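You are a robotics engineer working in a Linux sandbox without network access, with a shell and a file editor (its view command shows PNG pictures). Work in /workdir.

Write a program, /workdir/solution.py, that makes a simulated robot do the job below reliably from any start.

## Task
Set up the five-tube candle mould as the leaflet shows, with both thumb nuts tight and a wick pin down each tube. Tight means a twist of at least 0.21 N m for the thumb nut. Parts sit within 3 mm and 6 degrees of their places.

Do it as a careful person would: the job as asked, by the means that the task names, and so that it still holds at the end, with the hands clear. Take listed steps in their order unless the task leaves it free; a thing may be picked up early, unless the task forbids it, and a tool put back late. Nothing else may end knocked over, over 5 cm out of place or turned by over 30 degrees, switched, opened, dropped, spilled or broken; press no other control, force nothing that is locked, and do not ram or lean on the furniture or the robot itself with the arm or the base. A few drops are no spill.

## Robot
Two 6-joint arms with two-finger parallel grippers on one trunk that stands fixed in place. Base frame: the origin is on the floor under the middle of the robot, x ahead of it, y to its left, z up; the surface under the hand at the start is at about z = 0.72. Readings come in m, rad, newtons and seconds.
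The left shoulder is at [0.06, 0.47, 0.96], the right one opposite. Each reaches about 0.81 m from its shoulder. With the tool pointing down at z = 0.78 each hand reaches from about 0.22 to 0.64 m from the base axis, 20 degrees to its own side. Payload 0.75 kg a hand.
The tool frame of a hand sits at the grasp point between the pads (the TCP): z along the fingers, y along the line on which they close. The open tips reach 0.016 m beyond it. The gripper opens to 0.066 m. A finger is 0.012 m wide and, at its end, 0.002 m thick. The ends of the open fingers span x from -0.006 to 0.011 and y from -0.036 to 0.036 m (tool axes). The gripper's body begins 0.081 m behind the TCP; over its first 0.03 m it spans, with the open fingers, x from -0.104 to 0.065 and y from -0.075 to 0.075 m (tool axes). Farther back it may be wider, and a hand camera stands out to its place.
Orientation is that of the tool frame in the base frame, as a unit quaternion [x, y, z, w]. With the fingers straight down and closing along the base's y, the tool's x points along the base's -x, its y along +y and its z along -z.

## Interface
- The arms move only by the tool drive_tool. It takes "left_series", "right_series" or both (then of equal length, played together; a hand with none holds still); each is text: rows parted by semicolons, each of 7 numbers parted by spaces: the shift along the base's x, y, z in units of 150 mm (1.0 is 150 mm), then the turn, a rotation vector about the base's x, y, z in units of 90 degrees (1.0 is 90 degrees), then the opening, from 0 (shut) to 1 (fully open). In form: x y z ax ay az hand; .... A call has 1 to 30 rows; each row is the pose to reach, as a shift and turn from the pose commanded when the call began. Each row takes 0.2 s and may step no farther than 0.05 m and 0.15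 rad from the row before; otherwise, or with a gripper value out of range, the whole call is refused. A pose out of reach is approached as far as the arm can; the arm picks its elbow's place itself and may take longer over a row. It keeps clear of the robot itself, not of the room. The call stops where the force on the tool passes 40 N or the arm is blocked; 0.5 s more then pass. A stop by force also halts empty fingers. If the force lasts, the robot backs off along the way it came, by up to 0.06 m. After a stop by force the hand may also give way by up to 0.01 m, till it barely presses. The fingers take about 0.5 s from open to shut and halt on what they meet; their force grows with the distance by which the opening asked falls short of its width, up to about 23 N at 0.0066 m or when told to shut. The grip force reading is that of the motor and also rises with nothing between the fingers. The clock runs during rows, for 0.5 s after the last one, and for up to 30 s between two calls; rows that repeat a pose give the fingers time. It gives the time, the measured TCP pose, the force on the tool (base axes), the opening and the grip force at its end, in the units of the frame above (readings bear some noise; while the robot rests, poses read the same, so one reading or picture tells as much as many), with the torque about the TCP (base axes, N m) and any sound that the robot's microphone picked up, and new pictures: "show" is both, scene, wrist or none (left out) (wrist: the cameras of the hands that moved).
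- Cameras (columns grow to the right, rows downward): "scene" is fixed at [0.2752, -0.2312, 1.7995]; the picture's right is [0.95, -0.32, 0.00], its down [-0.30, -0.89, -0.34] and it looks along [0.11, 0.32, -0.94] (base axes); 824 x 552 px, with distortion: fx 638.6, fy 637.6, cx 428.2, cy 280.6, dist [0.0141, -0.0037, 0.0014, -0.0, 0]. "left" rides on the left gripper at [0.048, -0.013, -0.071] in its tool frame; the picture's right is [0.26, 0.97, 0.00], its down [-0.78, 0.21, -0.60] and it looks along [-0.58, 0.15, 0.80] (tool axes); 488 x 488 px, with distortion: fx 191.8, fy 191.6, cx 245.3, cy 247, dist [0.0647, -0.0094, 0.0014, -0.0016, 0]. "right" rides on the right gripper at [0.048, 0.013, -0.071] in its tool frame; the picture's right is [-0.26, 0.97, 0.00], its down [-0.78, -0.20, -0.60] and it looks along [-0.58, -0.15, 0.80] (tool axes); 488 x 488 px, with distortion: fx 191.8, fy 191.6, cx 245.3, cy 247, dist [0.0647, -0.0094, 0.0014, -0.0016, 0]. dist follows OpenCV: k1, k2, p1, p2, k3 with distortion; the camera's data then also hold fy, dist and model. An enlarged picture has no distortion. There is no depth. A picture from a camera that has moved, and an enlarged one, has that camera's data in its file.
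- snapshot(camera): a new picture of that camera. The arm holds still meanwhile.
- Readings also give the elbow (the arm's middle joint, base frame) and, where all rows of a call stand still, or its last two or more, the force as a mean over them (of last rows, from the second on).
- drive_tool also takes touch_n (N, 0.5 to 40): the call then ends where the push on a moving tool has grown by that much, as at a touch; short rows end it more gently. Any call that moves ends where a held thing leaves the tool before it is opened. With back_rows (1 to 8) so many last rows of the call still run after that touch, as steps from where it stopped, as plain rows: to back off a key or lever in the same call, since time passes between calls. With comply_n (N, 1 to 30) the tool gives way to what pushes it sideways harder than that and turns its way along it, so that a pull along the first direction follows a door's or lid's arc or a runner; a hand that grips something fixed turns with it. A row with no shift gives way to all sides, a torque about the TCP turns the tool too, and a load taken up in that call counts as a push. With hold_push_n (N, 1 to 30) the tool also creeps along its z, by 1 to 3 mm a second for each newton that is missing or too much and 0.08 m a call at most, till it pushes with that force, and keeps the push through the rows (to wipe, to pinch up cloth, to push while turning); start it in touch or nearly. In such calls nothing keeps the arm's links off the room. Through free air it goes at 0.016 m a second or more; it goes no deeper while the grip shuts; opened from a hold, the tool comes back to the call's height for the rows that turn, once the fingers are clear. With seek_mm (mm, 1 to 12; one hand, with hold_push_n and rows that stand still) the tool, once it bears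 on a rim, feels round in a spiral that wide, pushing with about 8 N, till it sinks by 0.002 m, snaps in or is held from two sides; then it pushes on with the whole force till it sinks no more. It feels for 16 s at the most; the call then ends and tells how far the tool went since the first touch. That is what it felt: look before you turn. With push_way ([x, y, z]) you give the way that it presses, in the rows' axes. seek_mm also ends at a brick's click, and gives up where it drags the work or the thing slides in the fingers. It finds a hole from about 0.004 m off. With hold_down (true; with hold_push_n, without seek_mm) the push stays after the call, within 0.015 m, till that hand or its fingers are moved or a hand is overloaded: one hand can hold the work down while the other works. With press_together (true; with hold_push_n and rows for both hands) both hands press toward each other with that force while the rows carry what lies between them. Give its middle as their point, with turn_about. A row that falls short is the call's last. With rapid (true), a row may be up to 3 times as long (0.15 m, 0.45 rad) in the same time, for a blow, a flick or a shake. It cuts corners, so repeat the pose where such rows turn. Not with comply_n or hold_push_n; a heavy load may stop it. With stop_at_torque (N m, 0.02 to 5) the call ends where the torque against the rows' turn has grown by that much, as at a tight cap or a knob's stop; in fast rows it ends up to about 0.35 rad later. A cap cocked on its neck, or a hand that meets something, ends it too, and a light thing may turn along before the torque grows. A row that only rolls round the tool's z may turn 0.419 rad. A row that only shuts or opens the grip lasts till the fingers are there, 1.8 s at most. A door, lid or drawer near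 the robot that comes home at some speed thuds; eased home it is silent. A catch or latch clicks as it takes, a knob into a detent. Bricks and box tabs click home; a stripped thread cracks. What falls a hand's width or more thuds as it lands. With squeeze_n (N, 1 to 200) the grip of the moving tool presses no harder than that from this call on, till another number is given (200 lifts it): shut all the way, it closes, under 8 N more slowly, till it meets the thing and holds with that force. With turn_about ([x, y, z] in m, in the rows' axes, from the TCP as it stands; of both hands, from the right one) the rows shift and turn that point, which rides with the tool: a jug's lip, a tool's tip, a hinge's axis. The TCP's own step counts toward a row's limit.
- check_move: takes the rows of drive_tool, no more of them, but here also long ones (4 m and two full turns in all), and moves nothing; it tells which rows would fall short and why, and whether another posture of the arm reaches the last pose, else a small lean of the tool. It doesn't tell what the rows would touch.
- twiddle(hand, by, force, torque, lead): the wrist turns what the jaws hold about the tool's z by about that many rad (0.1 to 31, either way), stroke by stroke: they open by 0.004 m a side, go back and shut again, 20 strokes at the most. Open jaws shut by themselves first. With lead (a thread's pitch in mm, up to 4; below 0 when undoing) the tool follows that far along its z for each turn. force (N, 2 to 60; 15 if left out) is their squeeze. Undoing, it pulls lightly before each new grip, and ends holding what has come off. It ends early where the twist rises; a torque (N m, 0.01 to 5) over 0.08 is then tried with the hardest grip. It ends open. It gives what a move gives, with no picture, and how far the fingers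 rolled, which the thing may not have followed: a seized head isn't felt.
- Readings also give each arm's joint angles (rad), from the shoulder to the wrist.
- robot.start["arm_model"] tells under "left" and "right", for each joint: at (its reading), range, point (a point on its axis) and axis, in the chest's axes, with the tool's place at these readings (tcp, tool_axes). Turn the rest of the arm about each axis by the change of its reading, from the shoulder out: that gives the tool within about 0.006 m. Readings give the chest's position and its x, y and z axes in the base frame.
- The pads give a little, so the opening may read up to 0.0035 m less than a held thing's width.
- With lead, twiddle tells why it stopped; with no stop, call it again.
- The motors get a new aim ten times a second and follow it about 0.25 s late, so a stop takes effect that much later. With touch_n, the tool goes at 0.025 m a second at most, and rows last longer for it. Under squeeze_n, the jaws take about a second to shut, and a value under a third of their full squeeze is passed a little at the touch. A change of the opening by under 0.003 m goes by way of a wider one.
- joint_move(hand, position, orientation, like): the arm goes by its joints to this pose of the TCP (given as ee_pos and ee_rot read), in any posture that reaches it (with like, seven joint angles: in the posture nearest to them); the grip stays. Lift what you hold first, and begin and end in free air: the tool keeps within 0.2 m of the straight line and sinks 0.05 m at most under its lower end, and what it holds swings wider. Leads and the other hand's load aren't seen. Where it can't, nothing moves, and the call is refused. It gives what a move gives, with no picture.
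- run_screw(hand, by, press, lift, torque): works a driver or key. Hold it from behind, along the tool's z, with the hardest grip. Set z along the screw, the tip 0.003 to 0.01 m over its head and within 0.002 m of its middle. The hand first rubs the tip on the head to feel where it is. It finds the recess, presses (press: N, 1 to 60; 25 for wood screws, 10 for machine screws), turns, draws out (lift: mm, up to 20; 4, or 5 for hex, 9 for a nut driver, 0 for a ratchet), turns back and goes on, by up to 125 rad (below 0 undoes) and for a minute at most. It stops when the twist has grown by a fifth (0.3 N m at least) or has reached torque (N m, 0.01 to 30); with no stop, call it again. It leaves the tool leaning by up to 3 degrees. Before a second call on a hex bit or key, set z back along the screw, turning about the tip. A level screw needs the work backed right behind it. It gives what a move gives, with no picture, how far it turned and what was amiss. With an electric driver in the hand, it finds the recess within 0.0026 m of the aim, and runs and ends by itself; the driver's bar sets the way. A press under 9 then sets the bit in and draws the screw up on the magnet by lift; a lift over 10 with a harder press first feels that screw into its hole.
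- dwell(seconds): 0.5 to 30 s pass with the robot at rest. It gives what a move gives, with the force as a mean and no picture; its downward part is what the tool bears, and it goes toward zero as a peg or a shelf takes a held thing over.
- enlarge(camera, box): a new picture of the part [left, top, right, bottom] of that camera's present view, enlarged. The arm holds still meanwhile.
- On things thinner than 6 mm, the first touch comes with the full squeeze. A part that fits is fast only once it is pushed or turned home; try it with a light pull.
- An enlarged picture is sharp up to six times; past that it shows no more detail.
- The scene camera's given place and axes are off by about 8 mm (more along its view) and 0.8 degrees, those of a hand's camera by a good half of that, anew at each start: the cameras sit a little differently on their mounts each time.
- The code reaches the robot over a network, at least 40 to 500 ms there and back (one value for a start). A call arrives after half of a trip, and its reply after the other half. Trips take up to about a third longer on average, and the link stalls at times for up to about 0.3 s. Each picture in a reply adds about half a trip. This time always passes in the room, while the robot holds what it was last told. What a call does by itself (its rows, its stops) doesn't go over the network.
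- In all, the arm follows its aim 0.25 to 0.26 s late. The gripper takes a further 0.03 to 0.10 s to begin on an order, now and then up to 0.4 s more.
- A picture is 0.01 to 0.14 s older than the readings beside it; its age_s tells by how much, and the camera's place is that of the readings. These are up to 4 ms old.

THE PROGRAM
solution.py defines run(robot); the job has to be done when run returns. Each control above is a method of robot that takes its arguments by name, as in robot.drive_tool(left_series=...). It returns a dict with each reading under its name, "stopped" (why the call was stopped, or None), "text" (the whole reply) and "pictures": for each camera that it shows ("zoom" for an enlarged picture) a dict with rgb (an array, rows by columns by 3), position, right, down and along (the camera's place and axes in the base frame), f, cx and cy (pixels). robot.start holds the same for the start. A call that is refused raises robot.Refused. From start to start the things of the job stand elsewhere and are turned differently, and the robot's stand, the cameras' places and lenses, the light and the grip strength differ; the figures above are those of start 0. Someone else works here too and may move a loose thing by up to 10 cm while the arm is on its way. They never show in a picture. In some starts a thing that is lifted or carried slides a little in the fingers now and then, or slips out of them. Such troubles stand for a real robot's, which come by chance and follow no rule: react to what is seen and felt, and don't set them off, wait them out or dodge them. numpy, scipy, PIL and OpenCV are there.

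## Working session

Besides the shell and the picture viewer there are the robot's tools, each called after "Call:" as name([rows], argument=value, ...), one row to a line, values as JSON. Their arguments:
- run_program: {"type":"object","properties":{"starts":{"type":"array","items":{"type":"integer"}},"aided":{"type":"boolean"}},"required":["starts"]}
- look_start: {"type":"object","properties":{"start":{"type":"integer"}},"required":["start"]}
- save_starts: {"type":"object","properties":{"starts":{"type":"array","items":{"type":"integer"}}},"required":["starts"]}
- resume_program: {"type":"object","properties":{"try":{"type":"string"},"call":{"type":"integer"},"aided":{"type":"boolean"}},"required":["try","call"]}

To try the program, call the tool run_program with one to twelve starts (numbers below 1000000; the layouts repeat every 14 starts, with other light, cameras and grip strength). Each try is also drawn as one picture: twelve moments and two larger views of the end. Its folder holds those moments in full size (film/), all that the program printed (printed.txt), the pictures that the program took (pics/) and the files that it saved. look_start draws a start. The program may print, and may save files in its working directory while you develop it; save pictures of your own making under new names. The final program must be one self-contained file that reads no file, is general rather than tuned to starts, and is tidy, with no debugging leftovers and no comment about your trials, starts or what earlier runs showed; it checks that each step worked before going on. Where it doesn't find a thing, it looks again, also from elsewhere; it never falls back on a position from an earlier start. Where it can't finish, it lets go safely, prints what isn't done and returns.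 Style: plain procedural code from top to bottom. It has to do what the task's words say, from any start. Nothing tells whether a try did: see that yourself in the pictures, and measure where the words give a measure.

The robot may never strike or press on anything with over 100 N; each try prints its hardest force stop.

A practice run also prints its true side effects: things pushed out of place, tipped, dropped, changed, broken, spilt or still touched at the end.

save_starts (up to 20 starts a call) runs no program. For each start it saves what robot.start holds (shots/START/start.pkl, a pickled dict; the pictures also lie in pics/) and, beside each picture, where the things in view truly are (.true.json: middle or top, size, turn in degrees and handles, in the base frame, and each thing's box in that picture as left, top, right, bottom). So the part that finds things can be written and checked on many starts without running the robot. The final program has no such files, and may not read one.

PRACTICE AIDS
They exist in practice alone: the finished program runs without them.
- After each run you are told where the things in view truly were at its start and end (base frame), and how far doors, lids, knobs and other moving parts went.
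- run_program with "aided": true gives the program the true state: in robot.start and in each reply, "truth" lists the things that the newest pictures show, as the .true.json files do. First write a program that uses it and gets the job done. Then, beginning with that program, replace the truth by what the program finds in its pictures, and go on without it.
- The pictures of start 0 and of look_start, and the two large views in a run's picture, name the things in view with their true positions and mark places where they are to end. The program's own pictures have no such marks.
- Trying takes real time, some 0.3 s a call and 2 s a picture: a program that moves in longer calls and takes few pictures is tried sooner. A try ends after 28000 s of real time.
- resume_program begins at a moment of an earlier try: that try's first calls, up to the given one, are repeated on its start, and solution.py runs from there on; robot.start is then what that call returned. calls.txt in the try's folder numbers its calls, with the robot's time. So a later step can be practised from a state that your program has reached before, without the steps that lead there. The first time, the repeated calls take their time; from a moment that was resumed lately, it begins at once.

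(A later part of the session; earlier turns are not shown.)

```bash
cd /workdir; cat src/80_handle.py
```

```text
# ---------------------------------------------------------------- taking and setting parts

def sight(hand, thing, doubt):
    """Fit a thing to a fresh picture of the hand's camera."""
    pic = look_at(hand, points_of(thing["kind"], thing["pose"]), 28)
    return fit([pic], SHAPES[thing["kind"]], thing["pose"], doubt, besides(thing))


def resight(hand, thing, doubt):
    """Measure a thing again; one that isn't there any more is forgotten."""
    found = sight(hand, thing, doubt)
    if found["score"] < least_score(thing) - 0.08 or found["count"] < 25:
        forget(thing)
        raise Trouble("the %s is not where it was" % thing["kind"])
    thing["pose"] = found["pose"]
    return found


def sight_mould(hand, near):
    """Measure where the mould stands, as this hand sees it."""
    form, pose, held = mould_shape(), base_pose(), ARM[hand]["held"]
    if held:
        held["pose"] = tool_pose(hand) @ held["in_hand"]
    points = apply(pose, form["edges"][:, :3])
    pic = look_at(hand, points[norm(points[:, :2] - near[:2, 3], axis=1) < 130], 10)
    found = fit([pic], form, pose, spread(2, 2, 0.7, 0.15, 0.15, 0.6), loose())
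    if found["score"] < 0.35:
        raise Trouble("the mould is not where it was")
    set_base(upright(found["pose"] @ inv(pose) @ near) @ inv(upright(near)) @ pose)


def rolled_flat(hand):
    """How the bar may lie in the fingers if they took it aslant and it has rolled flat against them."""
    in_hand = ARM[hand]["held"]["in_hand"]
    plate = shift(*apply(in_hand, 18 * UP) * [1, 0, 1]) @ turn("y", np.arctan2(-in_hand[2, 0], in_hand[0, 0]))
    rolls = np.array([0, 180]) + 90 * (finger_gap(hand) < 12)
    return [T for T in plate @ turn("x", rolls * DEG) @ shift(z=-18) if lean_of(inv(in_hand) @ T) < 135 * DEG]


def sight_held(hand):
    """Measure how the part lies in the fingers, in which it may have slid up or down."""
    thing = ARM[hand]["held"]
    pic = look_at(hand, points_of(thing["kind"], tool_pose(hand) @ thing["in_hand"]), 25)
    for widen, draws, slides in ((1, 24, (0, -5, -10, 5)), (16, 120, (0,))):
        poses = [shift(z=z) @ pic["tool"] @ thing["in_hand"] for z in slides]
        poses += [pic["tool"] @ T for T in rolled_flat(hand) if thing["kind"] == "bar"]
        fits = [fit([pic], SHAPES[thing["kind"]], T, widen * spread(1.5, 0.4, 1.5, 1, 3, 1, inv(T) @ pic["tool"] @ shift(*PAD)),
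                    besides(thing), draws) for T in poses]
        found = max(fits, key=lambda f: f["score"] + 0.03 * (f is fits[0]))
        if found["score"] > 0.36:
            thing.update(pose=found["pose"], in_hand=inv(pic["tool"]) @ found["pose"])
            return
    raise Trouble("the %s can't be made out in the fingers" % thing["kind"])


def shut_on(hand, thing, hold, squeeze=200):
    """Shut the fingers on a point of a part, and check by their opening that they have it."""
    in_hand, width = inv(tool_pose(hand)) @ thing["pose"], PARTS[thing["kind"]]["width"]
    if not any(EMPTY_GAP < grip(hand, 0, squeeze_n=squeeze) < width + 2.5 for _ in range(2)):
        grip(hand, width + TAKE_ROOM)
        raise Trouble("the fingers have missed the %s" % thing["kind"])
    thing.update(slot=None, in_hand=shift(y=-apply(in_hand, hold)[1]) @ in_hand)
    ARM[hand]["held"] = thing


def close_in(hand, thing, tool, squeeze):
    """Come down on a part, looking for it again twice, and grip it. Gives the tool's pose."""
    kind, way = thing["kind"], way_out(tool)
    grasp, hold = inv(thing["pose"]) @ tool, apply(inv(thing["pose"]) @ tool, PAD)
    for across in (4, 1.5):
        pose = resight(hand, thing, rest_doubt(thing, across, 1))["pose"]
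        tool = pose @ grasp if COUNT[kind] == 1 or thing["rest"] else shift(*apply(pose, hold) - apply(tool, PAD)) @ tool
        if across > 2:
            go(hand, shift(*way * (22 + (kind == "tube") * 10)) @ tool)
    line_up(hand, tool, [PAD], 0, 1.0, way)
    shut_on(hand, thing, hold, squeeze)
    thing.update(home=thing["pose"], taken_at=tool)
    return tool


def seize(hand, thing, tool, squeeze=200):
    park(HANDS[hand == "left"])
    rise(hand)
    ARM[hand]["gap"] = PARTS[thing["kind"]]["width"] + TAKE_ROOM
    travel(hand, tool)
    go(hand, shift(*22 * way_out(tool) + (28 + (thing["kind"] == "tube") * 10) * UP) @ tool)
    return close_in(hand, thing, tool, squeeze)


def on_mould(kind, pose):
    return (np.abs(points_of(kind, inv(base_pose()) @ pose)[:, :2]) < [140, 35]).all(1).any()


def pin_depth(pose):
    """How deep a pin stands in the mould or in its block."""
    return PARTS["pin"]["depth"] if on_mould("pin", pose) else 42


def take(hand, thing, tool):
    """Pick a part up. A pin is drawn out with a light grip, in which it can swivel instead of binding in its hole."""
    if thing["kind"] == "pin" and not thing["rest"]:
        tool = seize(hand, thing, tool, min(3.5 + WORLD["setbacks"], 7))
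        try:
            for above in range(15, pin_depth(thing["pose"]) + 25, 20):
                go(hand, shift(z=above) @ tool, 8)
        finally:
            grip(hand, 0, squeeze_n=200)
    else:
        go(hand, shift(z=25) @ seize(hand, thing, tool), 8)
    sight_held(hand)


def carry_over(hand, target):
    """Bring the held part high over the target. Gives the tool pose in which it is to be left there."""
    planned = leave_pose(hand, target)
    if planned is None:
        raise Trouble("the %s hand can't set the %s down there" % (hand, ARM[hand]["held"]["kind"]))
    travel(hand, planned)
    sight_held(hand)
    return planned


def tool_for(hand, target, planned):
    """The tool pose nearest to the planned one that holds the part upright at the target."""
    thing = ARM[hand]["held"]
    yaw = yaw_of(inv(target) @ planned @ thing["in_hand"])
    if COUNT[thing["kind"]] == 1:
        yaw = np.pi * round(yaw / np.pi)
    return target @ turn("z", yaw) @ inv(thing["in_hand"])


def let_go(hand):
    """Take the push off, open the fingers a little and draw them up."""
    thing, arm = ARM[hand]["held"], ARM[hand]
    tool = tool_pose(hand)
    thing["pose"], arm["held"] = tool @ thing["in_hand"], None
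    go(hand, shift(z=2) @ tool)
    grip(hand, PARTS[thing["kind"]]["width"] + LEAVE_ROOM)
    if abs(tool[2, 1]) > 0.1:
        tool = shift(*18 * way_out(tool)) @ tool
        go(hand, tool, 8)
    go(hand, shift(z=35) @ tool, 8)


def lead_ends(kind):
    """The points of a part that enter the mould first."""
    return np.array([(x, 0, 0) for x in (POSTS if COUNT[kind] == 1 else [0])])


def lead_points(thing):
    return apply(thing["in_hand"], lead_ends(thing["kind"]))


def lay_down(hand, goal):
    go(hand, shift(z=12) @ goal)
    lower(hand, goal, [PAD])
    let_go(hand)


def set_down(hand, spot):
    """Stand the held part on the table."""
    lay_down(hand, tool_for(hand, spot, carry_over(hand, spot)))


def put_down(hand):
    """Empty the hand: a pin goes back into its hole, another part onto free table, and what can't stand to where it lay."""
    thing = ARM[hand]["held"]
    if thing["rest"] or thing["kind"] != "pin":
        for spot in () if thing["rest"] else free_spots(thing, {hand, nearest_hand(base_pose())}, 20) + [thing["home"]]:
            if leave_pose(hand, spot) is not None:
                return set_down(hand, spot)
        travel(hand, thing["taken_at"])
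        return lay_down(hand, thing["taken_at"])
    depth = pin_depth(thing["home"])
    hole = shift(*apply(thing["home"], depth * UP) - depth * UP)
    goal = tool_for(hand, hole, carry_over(hand, hole))
    go(hand, shift(z=depth + 22) @ goal)
    sight_held(hand)
    goal = tool_for(hand, hole, goal)
    line_up(hand, goal, lead_points(thing), depth + 2.5, 0.5)
    if lower_deep(hand, goal, depth) > depth - 30:
        raise Trouble("the pin does not go back into its hole")
    let_go(hand)


def sight_seat(hand, slot, planned):
    """Measure the mould from just over the seat, or from beside it where the load or the hand's lean hides it."""
    kind = ARM[hand]["held"]["kind"]
    entry = shift(z=PARTS[kind]["depth"]) @ aim_for(kind, slot)
    over = shift(z=22) @ tool_for(hand, entry, planned)
    steps = []
    if COUNT[kind] == 1:
        eye = (inv(base_pose()) @ over @ ARM[hand]["mount"])[1, 3]
        near, far = min(2.5 * abs(eye) - 110, 0), 110 + 2.5 * abs(eye)
        steps = [np.sign(eye) * step * base_pose()[:2, 1] for step in (near, 0.7 * near, far, 0.4 * near)]
    elif kind == "pin" and lean_of(over @ DOWN) > 30 * DEG:
        steps = [-60 * over[:2, 2]]
    views = [shift(*step) @ over for step in steps if joint_room(hand, inverse(hand, shift(*step) @ over)) > 0.02]
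    go(hand, (views + [over])[0], 20)
    sight_mould(hand, entry)
    if views:
        go(hand, over, 20)


def aim_for(kind, slot):
    """Where a part has to be let go: in its seat, or a nut at the start of its thread."""
    return shift(z=THREAD * (kind == "nut")) @ slot_pose(kind, slot)


def off_seat(kind, slot, pose):
    """How far a part, at the height where it is held, is from where it belongs."""
    return apply(inv(slot_pose(kind, slot)) @ pose, PARTS[kind]["hold"] * UP) - PARTS[kind]["hold"] * UP


def sits_true(kind, slot, pose):
    off = off_seat(kind, slot, pose)
    return norm(off[:2]) < 3 and -5 < off[2] < 2.5 and lean_of(pose) < 4 * DEG


def check_seat(hand, thing, slot):
    """Look at a part that was let go, and may have tipped or dropped since; it counts as set in only where it sits true."""
    kind, others = thing["kind"], besides(thing)
    pic = look_at(hand, [points_of(kind, thing["pose"]), points_of(kind, slot_pose(kind, slot))], 28)
    found = fit([pic], SHAPES[kind], thing["pose"], spread(1, 1, 1.5, 0.7, 0.7, 0.5), others)
    if found["score"] < 0.5 or not sits_true(kind, slot, found["pose"]):
        with suppress(Trouble):
            sight_mould(hand, thing["pose"])
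        tipped = fit([pic], SHAPES[kind], thing["pose"], spread(2, 2, 3, 7, 7, 7), others)
        found = max(found, tipped, seat_fit(pic, kind, slot, others), key=lambda f: f["score"])
    thing["pose"] = found["pose"]
    if found["score"] < 0.36 or not sits_true(kind, slot, found["pose"]):
        raise Trouble("the %s does not sit in its place" % kind)
    thing.update(slot=slot, seat=shift(slot, 0, PARTS[kind]["seat"]), pose=slot_pose(kind, slot))


def straighten(hand, seat, depth):
    """Turn a part upright about where it has entered its way down to the height of a seat.

    Gives the tool's goal at the end of that way, and the height of the part's highest lead point over the seat.
    """
    thing = ARM[hand]["held"]
    with suppress(Trouble):
        sight_held(hand)
    pose = tool_pose(hand) @ thing["in_hand"]
    mouth = upright(pose @ shift(z=seat + depth - pose[2, 3]))
    goal = shift(z=seat - mouth[2, 3]) @ mouth @ inv(thing["in_hand"])
    height = apply(tool_pose(hand), lead_points(thing))[:, 2].max() - seat
    if lean_of(pose) > 1.2 * DEG:
        go(hand, shift(z=height) @ goal, 3)
    return goal, height


def lower_deep(hand, goal, depth, stir=0.0):
    """Lower a part that has a long way in, stirring it by so many mm at the mouth. Gives the height reached.

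    It first goes in a little and is looked at, as it tips in the fingers where one end only has entered.
    """
    thing = ARM[hand]["held"]
    seat = (goal @ thing["in_hand"])[2, 3]
    if stir:
        lower(hand, goal, lead_points(thing), depth - 2)
        wiggle(hand, lead_points(thing), stir)
    lower(hand, goal, lead_points(thing), depth - 7)
    for tries_left in (2, 1, 0):
        goal, height = straighten(hand, seat, depth)
        if height < depth - 3:
            height = lower(hand, goal, lead_points(thing), guided=True)
        if not (thing["kind"] == "pin" and NEAR_HOME < height < depth - 40 and tries_left):
            return height
        go(hand, shift(z=height + 30) @ goal, 8)


def set_in(hand, slot):
    """Put the held part into its seat in the mould; once it is well in, it is not pulled out again.

    A tube gets a single try, since it may have tipped its seal.
    """
    thing = ARM[hand]["held"]
    kind, depth = thing["kind"], PARTS[thing["kind"]]["depth"]
    planned = carry_over(hand, slot_pose(kind, slot))
    for stir in (0,) if kind == "tube" else (0, 1.5, 2.5):
        sight_seat(hand, slot, planned)
        sight_held(hand)
        goal = tool_for(hand, aim_for(kind, slot), planned)
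        line_up(hand, goal, lead_points(thing), depth + 2.5, PARTS[kind]["play"])
        height = lower_deep(hand, goal, depth, stir) if depth > 20 else lower(hand, goal, lead_points(thing))
        if height < (depth - 3 if COUNT[kind] == 1 else max(depth - 46, NEAR_HOME)):
            let_go(hand)
            return screw_down(thing, slot) if kind == "nut" else check_seat(hand, thing, slot)
        go(hand, shift(z=depth + 14 - height) @ tool_pose(hand), 8)
    raise Trouble("the %s does not go in" % kind)


def push_home(thing, slot):
    """Take a fresh hold of a part that has stuck on its way in, a long one near its low end, and ease it down or off."""
    kind, depth, target = thing["kind"], PARTS[thing["kind"]]["depth"], slot_pose(thing["kind"], slot)
    way = plan(kind, thing["pose"], target, besides(thing), np.clip(-2000 * thing["pose"][2, 0], -80, 80) * (COUNT[kind] == 1))
    if way["cost"] == np.inf:
        raise Trouble("no hand gets at the %s" % kind)
    hand = way["hand"]
    seize(hand, thing, way["take"])
    goal, height = straighten(hand, target[2, 3], depth)
    if height > depth - 2:
        go(hand, shift(z=height + 14) @ goal, 4)
        return set_in(hand, slot)
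    lower(hand, goal, lead_points(thing), guided=True)
    let_go(hand)
    check_seat(hand, thing, slot)


def drag_out(nut):
    """Draw a nut that no hand gets at into the open, with a pin as a hook, and put the pin back."""
    pin, way, (start, end) = plan_drag(nut)
    hand = way["hand"]
    take(hand, pin, way["take"])
    travel(hand, start)
    go(hand, shift(z=35) @ start)
    sight_held(hand)
    if norm(lead_points(pin) - PAD) > PARTS["pin"]["hold"] + 7:
        raise Trouble("the pin has slid in the fingers")
    hook = tool_for(hand, shift(z=4) @ upright(nut["pose"]), start)
    line_up(hand, hook, lead_points(pin), 14, 1.0)
    go(hand, hook, 4)
    pull = (end - hook)[:2, 3]
    go(hand, shift(*pull) @ hook, 5)
    nut["pose"] = shift(*pull) @ nut["pose"]
    go(hand, shift(*pull, 25) @ hook, 8)
    sight_held(hand)
    put_down(hand)
    survey()


def look_alikes(thing):
    """Poses, leaning or lying on something, in which a fallen part would look the same from where it was found."""
    kind, pose = thing["kind"], thing["pose"]
    head = apply(pose, PARTS[kind]["hold"] * UP)
    ray = thing["eye"] - head
    axis = np.cross(ray, bed_of(thing)[:3, 0])
    poses = [shift(*head + ray * lift / ray[2]) @ to_pose(np.r_[0, 0, 0, axis / norm(axis) * pitch * DEG]) @ shift(*-head) @ pose
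             for lift in (0, 22, 45) for pitch in (0, -14, 14, -28, 28, -42, 42)]
    return [pose] + [T for T in poses[1:] if -12 < points_of(kind, T)[:, 2].min() - WORLD["table"] < 50]


def locate(thing):
    """Measure a fallen part from two more sides."""
    kind, poses, middle = thing["kind"], look_alikes(thing), middle_of(thing["kind"], thing["pose"])
    hand, across = nearest_hand(shift(*middle)), bed_of(thing)[:3, 1]
    doubts, scores = [rest_doubt(thing, 5, 3, 7)] * len(poses), np.ones(len(poses))
    for side in (-70, 70):
        hover(hand, middle + side * across)
        pic = look_at(hand, [points_of(kind, T) for T in poses], 20)
        for i, pose in enumerate(poses):
            found = fit([pic], SHAPES[kind], pose, doubts[i], besides(thing))
            poses[i], doubts[i] = found["pose"], inv(inv(doubts[i]) + found["info"] / 4) + spread(1, 1, 1, 0.3, 0.3, 0.3)
            scores[i] = min(scores[i], found["score"] * (found["count"] > 24) - 0.06 * (i > 0))
    if scores.max() < least_score(thing) - 0.08:
        forget(thing)
        raise Trouble("the %s is not where it was" % kind)
    thing["pose"] = poses[scores.argmax()]


def take_over(hand, thing, grasp):
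    """Grip a part that the other hand holds out, looking at it twice on the way."""
    hold = apply(grasp, PAD)
    for back, across in ((50, 4), (24, 1.5)):
        go(hand, thing["pose"] @ grasp @ shift(z=-back), 15)
        found = sight(hand, thing, spread(across, across, across, 1.5, 1.5, 1.5, shift(*hold)))
        if found["score"] < 0.36:
            raise Trouble("the %s can't be made out in the other hand" % thing["kind"])
        thing["pose"] = found["pose"]
    for back in (18, 0, 0, 0, 0):
        if norm(apply(tool_pose(hand), PAD) - apply(thing["pose"], hold)) > 1.5:
            go(hand, thing["pose"] @ grasp @ shift(z=-back), 6)
    shut_on(hand, thing, hold)


def pass_over(thing, way):
    """Hand a part that was picked up fallen to the other hand, which takes it from its top."""
    giver, taker, gap = way["giver"], way["hand"], PARTS[thing["kind"]]["width"] + TAKE_ROOM
    park(giver)
    ARM[taker]["gap"] = gap
    travel(taker, stand_off(taker, way["meeting"] @ way["taken"] @ shift(z=-50)))
    travel(giver, stand_off(giver, way["meeting"] @ way["given"]))
    try:
        go(giver, way["meeting"] @ way["given"], 15)
        sight_held(giver)
        take_over(taker, thing, way["taken"])
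        ARM[giver]["held"] = None
        thing.update(rest=0, home=way["spot"], taken_at=way["leave"])
        grip(giver, gap)
    finally:
        empty, grasp = (giver, way["given"]) if ARM[taker]["held"] else (taker, way["taken"])
        clear = way["meeting"] @ grasp @ shift(z=-50)
        go(empty, clear, 10)
        go(empty, stand_off(empty, clear))
        park(empty)
    sight_held(taker)


def swing(hand, grasp, angle, rise, pace, **options):
    """Turn the hand about the axis of the nut that it has, or would have, in this grasp."""
    take_bearings(hand)
    way = eased(abs(angle) / pace)
    tools = tool_pose(hand) @ inv(grasp) @ turn("z", way * angle) @ shift(z=way * rise) @ grasp
    return drive(hand, inverse(hand, tools), **options)


def screw_down(thing, slot):
    """Run a nut that stands on its post down the thread, till one fresh grip after another meets the full twist."""
    hand, grasp, start, end = plan_strokes(slot)
    park(HANDS[hand == "left"])
    rise(hand)
    ARM[hand]["gap"] = PARTS["nut"]["width"] + TAKE_ROOM
    height, stops = np.clip((thing["pose"] - slot_pose("nut", slot))[2, 3], 0, THREAD), 0
    to_turn = THREAD / PITCH * 2 * np.pi
    travel(hand, slot_pose("nut", slot) @ turn("z", start) @ grasp)
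    while to_turn > -45:
        go(hand, shift(z=height + 14) @ slot_pose("nut", slot) @ turn("z", start) @ grasp, 8)
        sight_mould(hand, slot_pose("nut", slot))
        thing["pose"] = shift(z=height) @ slot_pose("nut", slot)
        found = sight(hand, thing, spread(0.5, 0.5, 2, 0.7, 0.7, 10))
        if found["score"] < 0.36:
            raise Trouble("the nut is not on its post")
        height = (found["pose"] - slot_pose("nut", slot))[2, 3]
        if stops > 2 and height < 4:
            yaw = yaw_of(inv(base_pose()) @ found["pose"])
            return thing.update(slot=slot, seat=shift(slot, 0, PARTS["nut"]["seat"]) @ turn("z", yaw), pose=found["pose"])
        if stops > 5:
            raise Trouble("the nut binds on its thread")
        tool = shift(z=0.85 * height) @ slot_pose("nut", slot) @ turn("z", start) @ grasp
        line_up(hand, tool, [PAD], 0, 0.7)
        angle, pace = (0.9, 0.06) if stops else (1.9, 0.07) if height < 2 else (np.inf, 0.11)
        angle = min(angle, start - end)
        advance = PITCH * angle / (2 * np.pi)
        if grip(hand, 0, squeeze_n=200) > 22 and norm((tool_pose(hand) - tool)[:3, 3]) < 4.5:
            go(hand, shift(z=-1.5) @ tool_pose(hand))
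            stopped = swing(hand, grasp, -angle, -advance, pace, stop_at_torque=TIGHT * (1.35 if to_turn > -18 else 1.05))
            twist = WORLD["readings"][hand + "_moment"][2] - WRIST_FRICTION
            stops = stops + 1 if stopped or twist > 1.35 * TIGHT else max(stops - 0.5 * (twist < 0.7 * TIGHT), 0)
            height, to_turn = height - advance, to_turn - angle
        else:
            to_turn -= 0.5
        grip(hand, PARTS["nut"]["width"] + TAKE_ROOM)
        turned = start - yaw_of(inv(base_pose()) @ tool_pose(hand) @ inv(grasp))
        swing(hand, grasp, (turned + 0.5) % (2 * np.pi) - 0.5, 14, 0.13)
    raise Trouble("the nut does not get tight")
```

```bash
cd /workdir; cat src/90_run.py; cat src/45_move.py
```

```text
# ---------------------------------------------------------------- the job

def has_entered(thing, slot):
    """Whether a part is on its way into its seat; of a long one, one end is enough."""
    kind, ends = thing["kind"], lead_ends(thing["kind"])
    off = inv(aim_for(kind, slot)) @ thing["pose"]
    return lean_of(off) < (30 if COUNT[kind] == 1 else 8) * DEG and any(
        norm(end[:2] - ends[:, :2], axis=1).min() < 4 and -12 < end[2] < PARTS[kind]["depth"] - 2 for end in apply(off, ends))


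def leave_at_halt(thing, way):
    if way["slot"] is None:
        return set_down(way["hand"], way["spot"])
    next_slot = open_slots(thing["kind"])[-1]
    set_in(way["hand"], way["slot"])
    if way["slot"] != next_slot:
        thing["slot"] = None


def move_to_halt(thing, way):
    take(way["hand"], thing, way["take"])
    leave_at_halt(thing, way)


def stand_up(thing):
    """Set a fallen part upright again; the passing is planned anew once it is known how it lies in the fingers."""
    locate(thing)
    way = plan_pass(thing, fallen_grasps(thing))
    if way["cost"] == np.inf:
        forget(thing)
    else:
        take(way["giver"], thing, thing["pose"] @ way["given"])
        way = plan_pass(thing, [(way["giver"], inv(thing["in_hand"]), 0)])
    if way["cost"] == np.inf:
        raise Trouble("the hands can't stand the fallen %s up" % thing["kind"])
    pass_over(thing, way)
    leave_at_halt(thing, way)


def make_room(thing):
    """Deal with a part that no hand can bring to its place."""
    look_closer(thing["pose"][:3, 3])
    blocking = in_the_way(thing)
    for other in blocking:
        if other["kind"] != "pin":
            halt = plan_halt(other, slot_pose(other["kind"], open_slots(other["kind"])[-1]))
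            if halt["cost"] < np.inf:
                return move_to_halt(other, halt)
    if thing["kind"] == "nut" and plan("nut", thing["pose"], thing["pose"], besides(thing))["cost"] == np.inf:
        return drag_out(thing)
    raise Trouble("no hand can bring the %s to its place" % thing["kind"])


def fit_one(kind):
    """Bring one more part of this kind into the mould, or at least nearer to it."""
    things = sorted((t for t in loose(kind) if not t["rest"]), key=lambda t: -t["pose"][1, 3])
    things = [t for t in things if on_mould(kind, t["pose"])] or things
    if not things:
        raise Trouble("no %s is in sight" % kind)
    slots = open_slots(kind)[::-1]
    for slot in slots:
        if kind not in ("seal", "pin") and has_entered(things[0], slot):
            return screw_down(things[0], slot) if kind == "nut" else push_home(things[0], slot)
    pairs = [(t, slots[0]) for t in things] if kind == "pin" else zip(things, slots)
    ways = [(plan(kind, t["pose"], slot_pose(kind, slot), besides(t)), t, slot) for t, slot in pairs]
    for way, thing, slot in sorted(ways, key=lambda w: w[0]["cost"]):
        if way["cost"] > (25 if kind == "pin" else 10):
            halt = plan_halt(thing, slot_pose(kind, slot))
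            if halt["cost"] + 3 < way["cost"]:
                return move_to_halt(thing, halt)
        if way["cost"] < np.inf:
            take(way["hand"], thing, way["take"])
            return set_in(way["hand"], slot)
    make_room(things[0])


def lay_ready():
    """Move the trough, the bar and the nuts clear while the hands can still get at them past the mould."""
    later = [{"kind": "tube", "pose": slot_pose("tube", slot)} for slot in SOCKETS]
    for thing in loose("trough") + loose("bar") + loose("nut"):
        kind = thing["kind"]
        target = thing["pose"] if kind == "nut" else slot_pose(kind, 0)
        cost = plan(kind, thing["pose"], target, besides(thing) + later)["cost"]
        if cost > (25 if kind == "nut" else 10):
            halt = plan_halt(thing, slot_pose(kind, open_slots(kind)[0]), later)
            if halt["cost"] < cost:
                move_to_halt(thing, halt)
        if kind != "nut":
            later.append({"kind": kind, "pose": target})


def parts_to_fit():
    return [kind for kind in PARTS for _ in range(COUNT[kind] - len(of_kind(kind)) + len(loose(kind)))]


def next_step():
    kind = parts_to_fit()[0]
    if not THINGS:
        calibrate()
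    if WORLD.get("surveyed for") != kind:
        survey()
        WORLD["surveyed for"] = kind
    for hand in HANDS:
        held = ARM[hand]["held"]
        if held and held["kind"] == kind == "pin" and not held["rest"] and WORLD["setbacks"] % 2:
            for slot in open_slots(kind)[::-1]:
                if leave_pose(hand, slot_pose(kind, slot)) is not None:
                    return leave_at_halt(held, {"hand": hand, "slot": slot})
        if held:
            put_down(hand)
    if parts_to_fit()[0] != kind:
        return
    if WORLD["setbacks"] % 3 != 2 or all(t["rest"] for t in loose(kind)):
        for thing in loose():
            if thing["rest"] and (thing["kind"] != "pin" or kind == "pin"):
                stand_up(thing)
    if kind == "tube" and len(open_slots(kind)) == COUNT[kind]:
        lay_ready()
    if open_slots(kind):
        fit_one(kind)


def run(robot):
    set_up(robot)
    steps_in_vain, fewest = 0, len(parts_to_fit())
    while parts_to_fit() and steps_in_vain < 12:
        try:
            next_step()
        except (Trouble, robot.Refused) as trouble:
            print("Setback:", trouble)
            WORLD["setbacks"] += 1
            WORLD["surveyed for"] = None
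        steps_in_vain += 1
        if len(parts_to_fit()) < fewest:
            steps_in_vain, WORLD["setbacks"], fewest = 0, 0, len(parts_to_fit())
    for clear in (put_down, put_down, park):
        for hand in HANDS:
            try:
                if ARM[hand]["held"] or clear is park:
                    clear(hand)
            except (Trouble, robot.Refused) as trouble:
                print("Setback:", trouble)
    print("Not done; still to be fitted: " + ", ".join(parts_to_fit()) if parts_to_fit() else "The mould is set up.")
# ---------------------------------------------------------------- moving
# The joints sag under the arm's weight and stick within a band about their command. Each arm keeps
# "aim", the motor angles it should now have, and "slack", the side of that band each joint is on.

def droop(hand, q):
    """How far each joint's command must lead against gravity, and half the width of its friction band."""
    elbow, wrist, tool = links(hand, np.vstack([q, q + 1e-4 * np.eye(6)]))
    energy = 9.81e-3 * (0.9 * elbow[:, 2, 3] + 0.41 * wrist[:, 2, 3] + 0.75 * (tool @ [-20, 0, -110, 1])[:, 2])
    load = (energy[1:] - energy[0]) / 1e-4
    return (np.array([0, 2.5 * load[1] - 2, -10.5, 12 * load[3], 11 * load[4], 0]) / 1000,
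            np.array([4, 2.5 + 1.25 * abs(load[1]), 5.2, 1.2, 0.8, 3]) / 1000)


def aimed_pose(hand):
    return forward(hand, ARM[hand]["aim"] + ARM[hand]["offset"])


def take_bearings(hand):
    """Reckon the next move from where the arm is read to be."""
    ARM[hand]["aim"] = read_joints(hand)


def drive(hand, path, **options):
    """Run through a series of joint angles. Gives why the robot stopped short, or None."""
    arm = ARM[hand]
    commands = []
    for q in np.vstack([arm["aim"], path - arm["offset"]]):
        arm["slack"] = np.clip(arm["slack"] + (q - arm["aim"]) / 0.0005, -1, 1)
        arm["aim"] = q
        lead, band = droop(hand, q)
        commands.append(forward(hand, q + lead + arm["slack"] * band))
    for first in range(0, len(path), 30):
        origin, rows = commands[first], []
        for T in commands[first + 1:first + 31]:
            row = np.r_[(T - origin)[:3, 3] / 150, to_vector(T @ inv(origin))[3:] / (np.pi / 2), arm["gap"] / FULL_GAP]
            rows.append(" ".join("%.6f" % v for v in row))
        stopped = call("drive_tool", **{hand + "_series": "; ".join(rows)}, **options)["stopped"]
        if arm["held"] and finger_gap(hand) < EMPTY_GAP:
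            thing, arm["held"] = arm["held"], None
            forget(thing)
            raise Trouble("the %s has left the fingers" % thing["kind"])
        if stopped:
            take_bearings(hand)
            return stopped
    return None


def eased(rows):
    """Fractions of a way that would take so many rows at full pace, with a gentle start and end."""
    n = int(np.ceil(rows + 1e-6))
    steps = np.r_[0.4, np.ones(n - 1), 0.5, 0.15] if n > 1 else np.ones(1)
    return np.cumsum(steps) / steps.sum()


def slide(hand, goal, pace, **options):
    """Move the tool in a straight line, pace mm a row."""
    start = aimed_pose(hand)
    way = to_vector(inv(start) @ goal)
    poses = [start @ to_pose(way * s) for s in eased(max(norm(way[:3]) / pace, norm(way[3:]) / 0.08))]
    return drive(hand, inverse(hand, np.array(poses)), **options)


def go(hand, goal, pace=25):
    """A straight move through free air."""
    for near_enough in (9, 18):
        take_bearings(hand)
        stopped = slide(hand, goal, pace)
        if stopped:
            raise Trouble("the %s arm was stopped: %s" % (hand, stopped))
        if norm((goal - tool_pose(hand))[:3, 3]) < near_enough:
            return
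    raise Trouble("the %s arm is held back" % hand)


def level_miss(tool, goal, points):
    return (apply(goal, points) - apply(tool, points))[:, :2]


def height_over(hand, goal, points):
    return (apply(tool_pose(hand), points) - apply(goal, points))[:, 2].mean()


def wrist_turn(hand, q, points, wanted):
    """The turn of the wrist joints alone that moves points of the tool sideways as wanted."""
    J = np.array([level_miss(forward(hand, q), T, points).ravel() for T in forward(hand, q + 1e-4 * np.eye(6)[3:])]) / 1e-4
    return np.r_[0, 0, 0, np.linalg.solve(J @ J.T + np.diag([400, 400, 4000]), J @ np.ravel(wanted))]


def step_down(hand, goal, points, height, within):
    """Sink to a height over the goal while the wrist, whose joints stick least, keeps points of the tool in line."""
    take_bearings(hand)
    q = joints(hand)
    miss = level_miss(forward(hand, q), goal, points)
    if norm(miss, axis=1).max() > within:
        q += 0.85 * wrist_turn(hand, q, points, miss)
    tool = forward(hand, q)
    drop = (apply(tool, points) - apply(goal, points))[:, 2].mean() - height
    return slide(hand, shift(z=0 if -2.4 < drop < 0.7 else -drop) @ tool, 4)


def way_out(tool):
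    """Upward within the plane between the fingers, for each tool pose."""
    way = UP - tool[..., 2:3, 1] * tool[..., :3, 1]
    return way / norm(way, axis=-1, keepdims=True)


def line_up(hand, goal, points, height, within, way=UP):
    """Come down to a height over the goal, with points of the tool straight over their places."""
    for back in (10, 5):
        go(hand, shift(*UP * height + way * back) @ goal, 8)
        if norm(level_miss(tool_pose(hand), goal, points).mean(0)) < 1.8:
            break
    bent = 0.0
    for i in range(30):
        miss = norm(level_miss(tool_pose(hand), goal, points), axis=1).max()
        above = height_over(hand, goal, points) - height
        if miss < within * (1 + i / 10) and -2.5 < above < 1.2 + min(i / 3, 1) + i / 30:
            return
        step_down(hand, goal, points, height + np.clip(above, 0, min(miss, 2)) * (i < 4), 0.8 * within)
        bent = max(bent + (tool_pose(hand) - aimed_pose(hand))[2, 3] - 1, 0) * (above > 0)
        if bent > 9:
            break
    raise Trouble("the %s hand does not get to its place" % hand)


def wiggle(hand, points, radius):
    """Move points of the tool once round a small circle; the second of two lags, so that the part also swivels."""
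    take_bearings(hand)
    q = joints(hand)
    path = []
    for i, size in enumerate(radius * np.r_[0.5, np.ones(9), 0.5, 0]):
        angles = i * np.pi / 4 + radius * (1 + np.arange(len(points)))
        path.append(q + wrist_turn(hand, q, points, size * np.c_[np.cos(angles), np.sin(angles)]))
    return drive(hand, np.array(path))


def lower(hand, goal, points, floor=-8, guided=False):
    """Ease down to the goal, or to a floor over it, and wiggle where the part catches. Gives the height reached.

    The soft arm presses with about 1 N for each mm that it is bent. A guided part goes faster and is steered less.
    A small part that has landed well off its place is lined up again, as it would lever at what it stands on.
    """
    height, bent, radius, landings = height_over(hand, goal, points), 0.0, 1.5, 1
    while height > floor and (bent < 4 or height > 2.2 and radius < 5):
        if bent < 4:
            step = 12 if guided and height > 25 and bent < 1.5 else min(4, 6 - bent, height - floor + 1.5)
            stopped = step_down(hand, goal, points, height - step, 0.7 + guided if bent < 1.5 else np.inf)
        elif guided or len(points) > 1 or height < 4.5 or norm(level_miss(tool_pose(hand), goal, points)) < 0.9 + radius / 2:
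            step, stopped = 0, wiggle(hand, points, radius)
            radius += 0.7
        elif landings < 4:
            line_up(hand, goal, points, height + 3.5, 0.6)
            height, bent, radius, landings = height_over(hand, goal, points), 0.0, 1.5, landings + 1
            continue
        else:
            break
        sunk = height - height_over(hand, goal, points)
        height, bent = height - sunk, max(bent + step - sunk, 0)
        if sunk > 2.5:
            bent, radius = min(bent, max(step - sunk, 0)), 1.5
        bent = max(bent, WORLD["readings"][hand + "_contact_force"][2] - 7)
        if stopped:
            break
    return height


def grip(hand, gap, **options):
    """Set the fingers' opening, and give the opening that they reach."""
    arm = ARM[hand]
    arm["gap"] = min(gap, FULL_GAP)
    drive(hand, np.tile(arm["aim"] + arm["offset"], (2, 1)), **options)
    return finger_gap(hand)


def lowest(poses, gap, load=()):
    """Height over the table of the lowest point of a hand and its load, for each tool pose."""
    points = np.vstack(hand_pieces(gap) + [np.reshape(load, (-1, 3))])
    return (poses[..., 2, :3] @ points.T).min(-1) + poses[..., 2, 3] - WORLD["table"]


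def raised(poses, gap, load=()):
    """The tool poses, lifted as far as needed to pass over everything on the table."""
    return shift(z=np.maximum(CLEAR_HEIGHT - lowest(poses, gap, load), 0)) @ poses


def load_points(hand):
    held = ARM[hand]["held"]
    return points_of(held["kind"], held["in_hand"]) if held else ()


def rise(hand):
    if ARM[hand]["gap"] == 0 and not ARM[hand]["held"]:
        grip(hand, max(finger_gap(hand), 12) + 10)
    now = tool_pose(hand)
    goal = raised(now, ARM[hand]["gap"], load_points(hand))
    if goal[2, 3] > now[2, 3] + 6:
        go(hand, goal)


def travel(hand, goal):
    """Rise clear, and swing to the goal or to the clear pose straight above it."""
    ARM[hand]["parked"] = False
    rise(hand)
    take_bearings(hand)
    gap, load = ARM[hand]["gap"], load_points(hand)
    start, end = joints(hand), inverse(hand, raised(goal, gap, load))
    path = inverse(hand, raised(forward(hand, np.linspace(start, end, 60)), gap, load))
    path = np.vstack([start, np.clip(path, JOINT_LOW + ARM[hand]["offset"], JOINT_HIGH + ARM[hand]["offset"])])
    poses = forward(hand, path)
    steps = np.array([to_vector(D) for D in inv(poses[:-1]) @ poses[1:]])
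    rows = np.r_[0, np.cumsum(np.maximum(norm(steps[:, :3], axis=1) / 28, norm(steps[:, 3:], axis=1) / 0.1))]
    at = eased(rows[-1]) * rows[-1]
    stopped = drive(hand, np.array([np.interp(at, rows, angles) for angles in path.T]).T)
    if stopped:
        raise Trouble("the %s arm was stopped: %s" % (hand, stopped))


def park(hand):
    """Fold the arm in, out of the scene camera's way; a loaded hand stays over the table."""
    if not ARM[hand]["parked"]:
        if ARM[hand]["held"]:
            travel(hand, shift(280, -400 * SIDE[hand], 950) @ DOWN)
        else:
            travel(hand, shift(60, -200 * SIDE[hand], 1000) @ turn("z", SIDE[hand] * np.pi / 2) @ DOWN)
        ARM[hand]["parked"] = True
```

```bash
cd /workdir; cat tools/lg.sh; cat tools/dev.py; ls runs/028_start99 | head -20; ls runs/028_start99 | wc -l; tail -60 runs/028_start99/printed.txt | cut -c1-200
```

```text
#!/bin/bash
# lg.sh run [from to]: log without moves, or with moves for a range of calls
f=/workdir/runs/$1/log.txt
if [ -n "$2" ]; then awk -v a=$2 -v b=$3 '$1>=a && $1<=b' $f | sed 's/  */ /g' | cut -c1-170; else grep -v '  \. \|>park\|>sight\|>line_up\|>lower\|>let_go' $f | sed 's/  */ /g' | cut -c1-130; fi


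# ================================================================ DEV ONLY
import time, pickle, traceback, os
np.set_printoptions(precision=2, suppress=True, linewidth=220)
cv2.setNumThreads(1)
DEV = dict(n=0, calls=0, log=None, last=None, depth=0)
_print = print
def log(*a):
    DEV['log'].write('%4d %6.1f ' % (DEV['calls'], WORLD.get('readings', {}).get('t', 0)) + '  ' * DEV['depth'] + ' '.join(str(x) for x in a) + '\n'); DEV['log'].flush()
def print(*a):
    log('PRINT', *a); _print(*(str(x)[:100] for x in a))
def v6(T): return to_vector(T) * [1, 1, 1, 57.3, 57.3, 57.3]
def brief(x):
    if isinstance(x, dict) and 'kind' in x: return '%s@%s' % (x['kind'], x['pose'][:3, 3].round(0))
    if isinstance(x, np.ndarray) and x.shape == (4, 4): return '%s/%.0f' % (x[:3, 3].round(1), min(lean_of(x), np.pi - lean_of(x)) / DEG)
    if isinstance(x, dict): return '{%s}' % ' '.join('%s=%s' % (k, brief(v)) for k, v in x.items() if k in ('cost', 'hand', 'spot', 'score'))
    if isinstance(x, float): return '%.2f' % x
    if isinstance(x, (list, tuple, np.ndarray)) and len(x) > 6: return '[%d]' % len(x)
    if isinstance(x, (list, tuple)): return '(%s)' % ' '.join(map(brief, x))
    return str(x)
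def traced(name):
    f = globals().get(name)
    if f is None: return
    def g(*a, **k):
        log('>' + name, *map(brief, a)); DEV['depth'] += 1
        try: r = f(*a, **k)
        finally: DEV['depth'] -= 1
        if r is not None: log('<' + name, brief(r))
        return r
    globals()[name] = g
_call = call
def call(control, **k):
    r = _call(control, **k); DEV['calls'] += 1
    if control == 'snapshot' and r.get('truth'): DEV['truth'] = r['truth']
    if control in ('drive_tool', 'twiddle', 'dwell'):
        h = k.get('hand') or ('left' if 'left_series' in k else 'right' if 'right_series' in k else DEV.get('h', 'left')); DEV['h'] = h
        A, T = aimed_pose(h), tool_pose(h)
        snd = [l for l in r['text'].replace('. ', '\n').split('\n') if any(w in l.lower() for w in ('sound', 'click', 'thud', 'crack', 'heard'))]
        log('  .', control[:2], h[0], T[:3, 3].round(1), 'e', (T - A)[:3, 3].round(1), v6(T @ inv(A))[3:].round(1), 'F', np.array(r[h + '_contact_force']).round(0), 'Mz', r[h + '_moment'][2], 'g %.1f' % finger_gap(h), 'f %.0f' % r[h + '_finger_force'], r['stopped'] or '', *snd)
    return r
_fit = fit
def fit(pics, form, prior, cov, others=(), draws=24):
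    r = _fit(pics, form, prior, cov, others, draws); pic = pics[0]
    if pic['rgb'].shape[1] < 900 and r['count'] > 11:
        DEV['n'] += 1; z = 1.5
        im = cv2.resize(pic['rgb'][..., ::-1], None, fx=z, fy=z, interpolation=cv2.INTER_CUBIC)
        for u in project(pic, apply(r['pose'], visible_edges(pic, form, r['pose'], others)[:, :3])):
            cv2.circle(im, tuple(int(v) for v in np.round(((u + .5) * z - .5) * 16)), 12, (0, 255, 255), -1, cv2.LINE_AA, 4)
        cv2.putText(im, '%d %.2f' % (DEV['n'], r['score']), (4, 26), 0, .9, (255, 0, 255), 2)
        cv2.imwrite('f%03d.jpg' % DEV['n'], im, [1, 85])
        pickle.dump(dict(pic={k: v for k, v in pic.items() if k != 'smooth'}, form=form, prior=prior, cov=cov, others=list(others), draws=draws, result=r), DEV['fits'])
        log('  fit f%03d score %.2f n %d d' % (DEV['n'], r['score'], r['count']), v6(inv(prior) @ r['pose']).round(1))
    return r
for _n in 'calibrate survey take set_in set_down sight_seat line_up lower let_go sight_held sight_mould plan_halt screw_down lay_ready park check_seat push_home plan_strokes put_down look_closer drag_out make_room in_the_way find_mould stand_up plan_pass locate take_over pass_over lower_deep straighten'.split(): traced(_n)
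_fit_one = fit_one
def fit_one(*a):
    pickle.dump(dict(ARM=ARM, THINGS=THINGS, WORLD={k: v for k, v in WORLD.items() if k not in ('robot', 'readings', 'overview')}), open('state%04d.pkl' % DEV['calls'], 'wb'))
    log('STEP', *a)
    return _fit_one(*a)
_take_stock = take_stock
def take_stock(pic, *a):
    before = {id(t) for t in THINGS}; keep = list(THINGS); _take_stock(pic, *a)
    log('STOCK gone', *[brief(t) for t in keep if id(t) not in map(id, THINGS)], 'new', *[brief(t) + '/%.0f' % (lean_of(t['pose']) / DEG) for t in THINGS if id(t) not in before and len(before) > 1], 'missing', missing())
    if pic['rgb'].shape[1] > 900:
        cv2.imwrite('o%04d.jpg' % DEV['calls'], pic['rgb'][..., ::-1], [1, 92])
        pickle.dump(({k: v for k, v in pic.items() if k != 'smooth'}, keep, WORLD['table']), open('o%04d.pkl' % DEV['calls'], 'wb'))
        log('SET', *['%s%.2f/%d' % (t['kind'][:2], f['score'], f['count']) for t in THINGS if t['slot'] is not None for f in [_fit([pic], SHAPES[t['kind']], t['pose'], spread(1, 1, .5, .3, .3, 8 if t['kind'] == 'nut' else .3), besides(t), 6)]])
_run = run
def run(robot):
    DEV.update(log=open('log.txt', 'w'), fits=open('fits.pkl', 'wb'), n=0, calls=0, depth=0); t0 = time.time()
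    try: globals().get('main', _run)(robot)
    except Exception: log(traceback.format_exc()); _print(traceback.format_exc()[-400:])
    for h in HANDS: log('CAL', h, ARM[h]['offset'] / DEG, v6(ARM[h]['remount']))
    for t in THINGS: log('THING', t['kind'], t['slot'], v6(t['pose']).round(1), v6(t['seat']).round(1) if t['slot'] is not None else '')
    call('snapshot', camera='scene')
    for u in DEV.get('truth', ()): log('TRUE', u['name'], u.get('centre'), u.get('yaw'), u.get('tilt'))
    _print('real %.0f cpu %.0f sim %.0f' % (time.time() - t0, time.process_time(), WORLD['readings']['t'])); DEV['fits'].close()
def restore(robot, run, n):
    st = pickle.load(open('/workdir/runs/%s/state%04d.pkl' % (run, n), 'rb'))
    ARM.update(st['ARM']); THINGS[:] = st['THINGS']; WORLD.update(st['WORLD']); WORLD.update(robot=robot, readings=dict(robot.start))
    if 'lenses' not in st: st['lenses'] = {c: robot.snapshot(camera=c)['pictures'][c] for c in ('scene', 'left', 'right')}; DEV['calls'] += 3
    robot.start['pictures'] = st['lenses']
    for h in HANDS: take_bearings(h)
def load_fit(run, n):
    f = open('/workdir/runs/%s/fits.pkl' % run, 'rb')
    for i in range(n): d = pickle.load(f)
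    return d
calls.txt
f001.jpg
f002.jpg
f003.jpg
f004.jpg
f005.jpg
f006.jpg
f007.jpg
f008.jpg
f009.jpg
f010.jpg
f011.jpg
f012.jpg
f013.jpg
f014.jpg
f015.jpg
f016.jpg
f017.jpg
f018.jpg
f019.jpg
1094
Setback: the seal is not where it was
Setback: the mould is not where it was
Setback: the right arm was stopped: stopped in row 4 (right hand): the force on the tool passed its limit at 
Setback: the pin has left the fingers
Setback: no pin is in sight
Setback: no pin is in sight
Setback: the pin is not where it was
Setback: the pin is not where it was
Setback: the pin is not where it was
Setback: the pin is not where it was
Setback: the pin is not where it was
Setback: no pin is in sight
Setback: the pin is not where it was
Not done; still to be fitted: pin
real 4895 cpu 456 sim 2445
```

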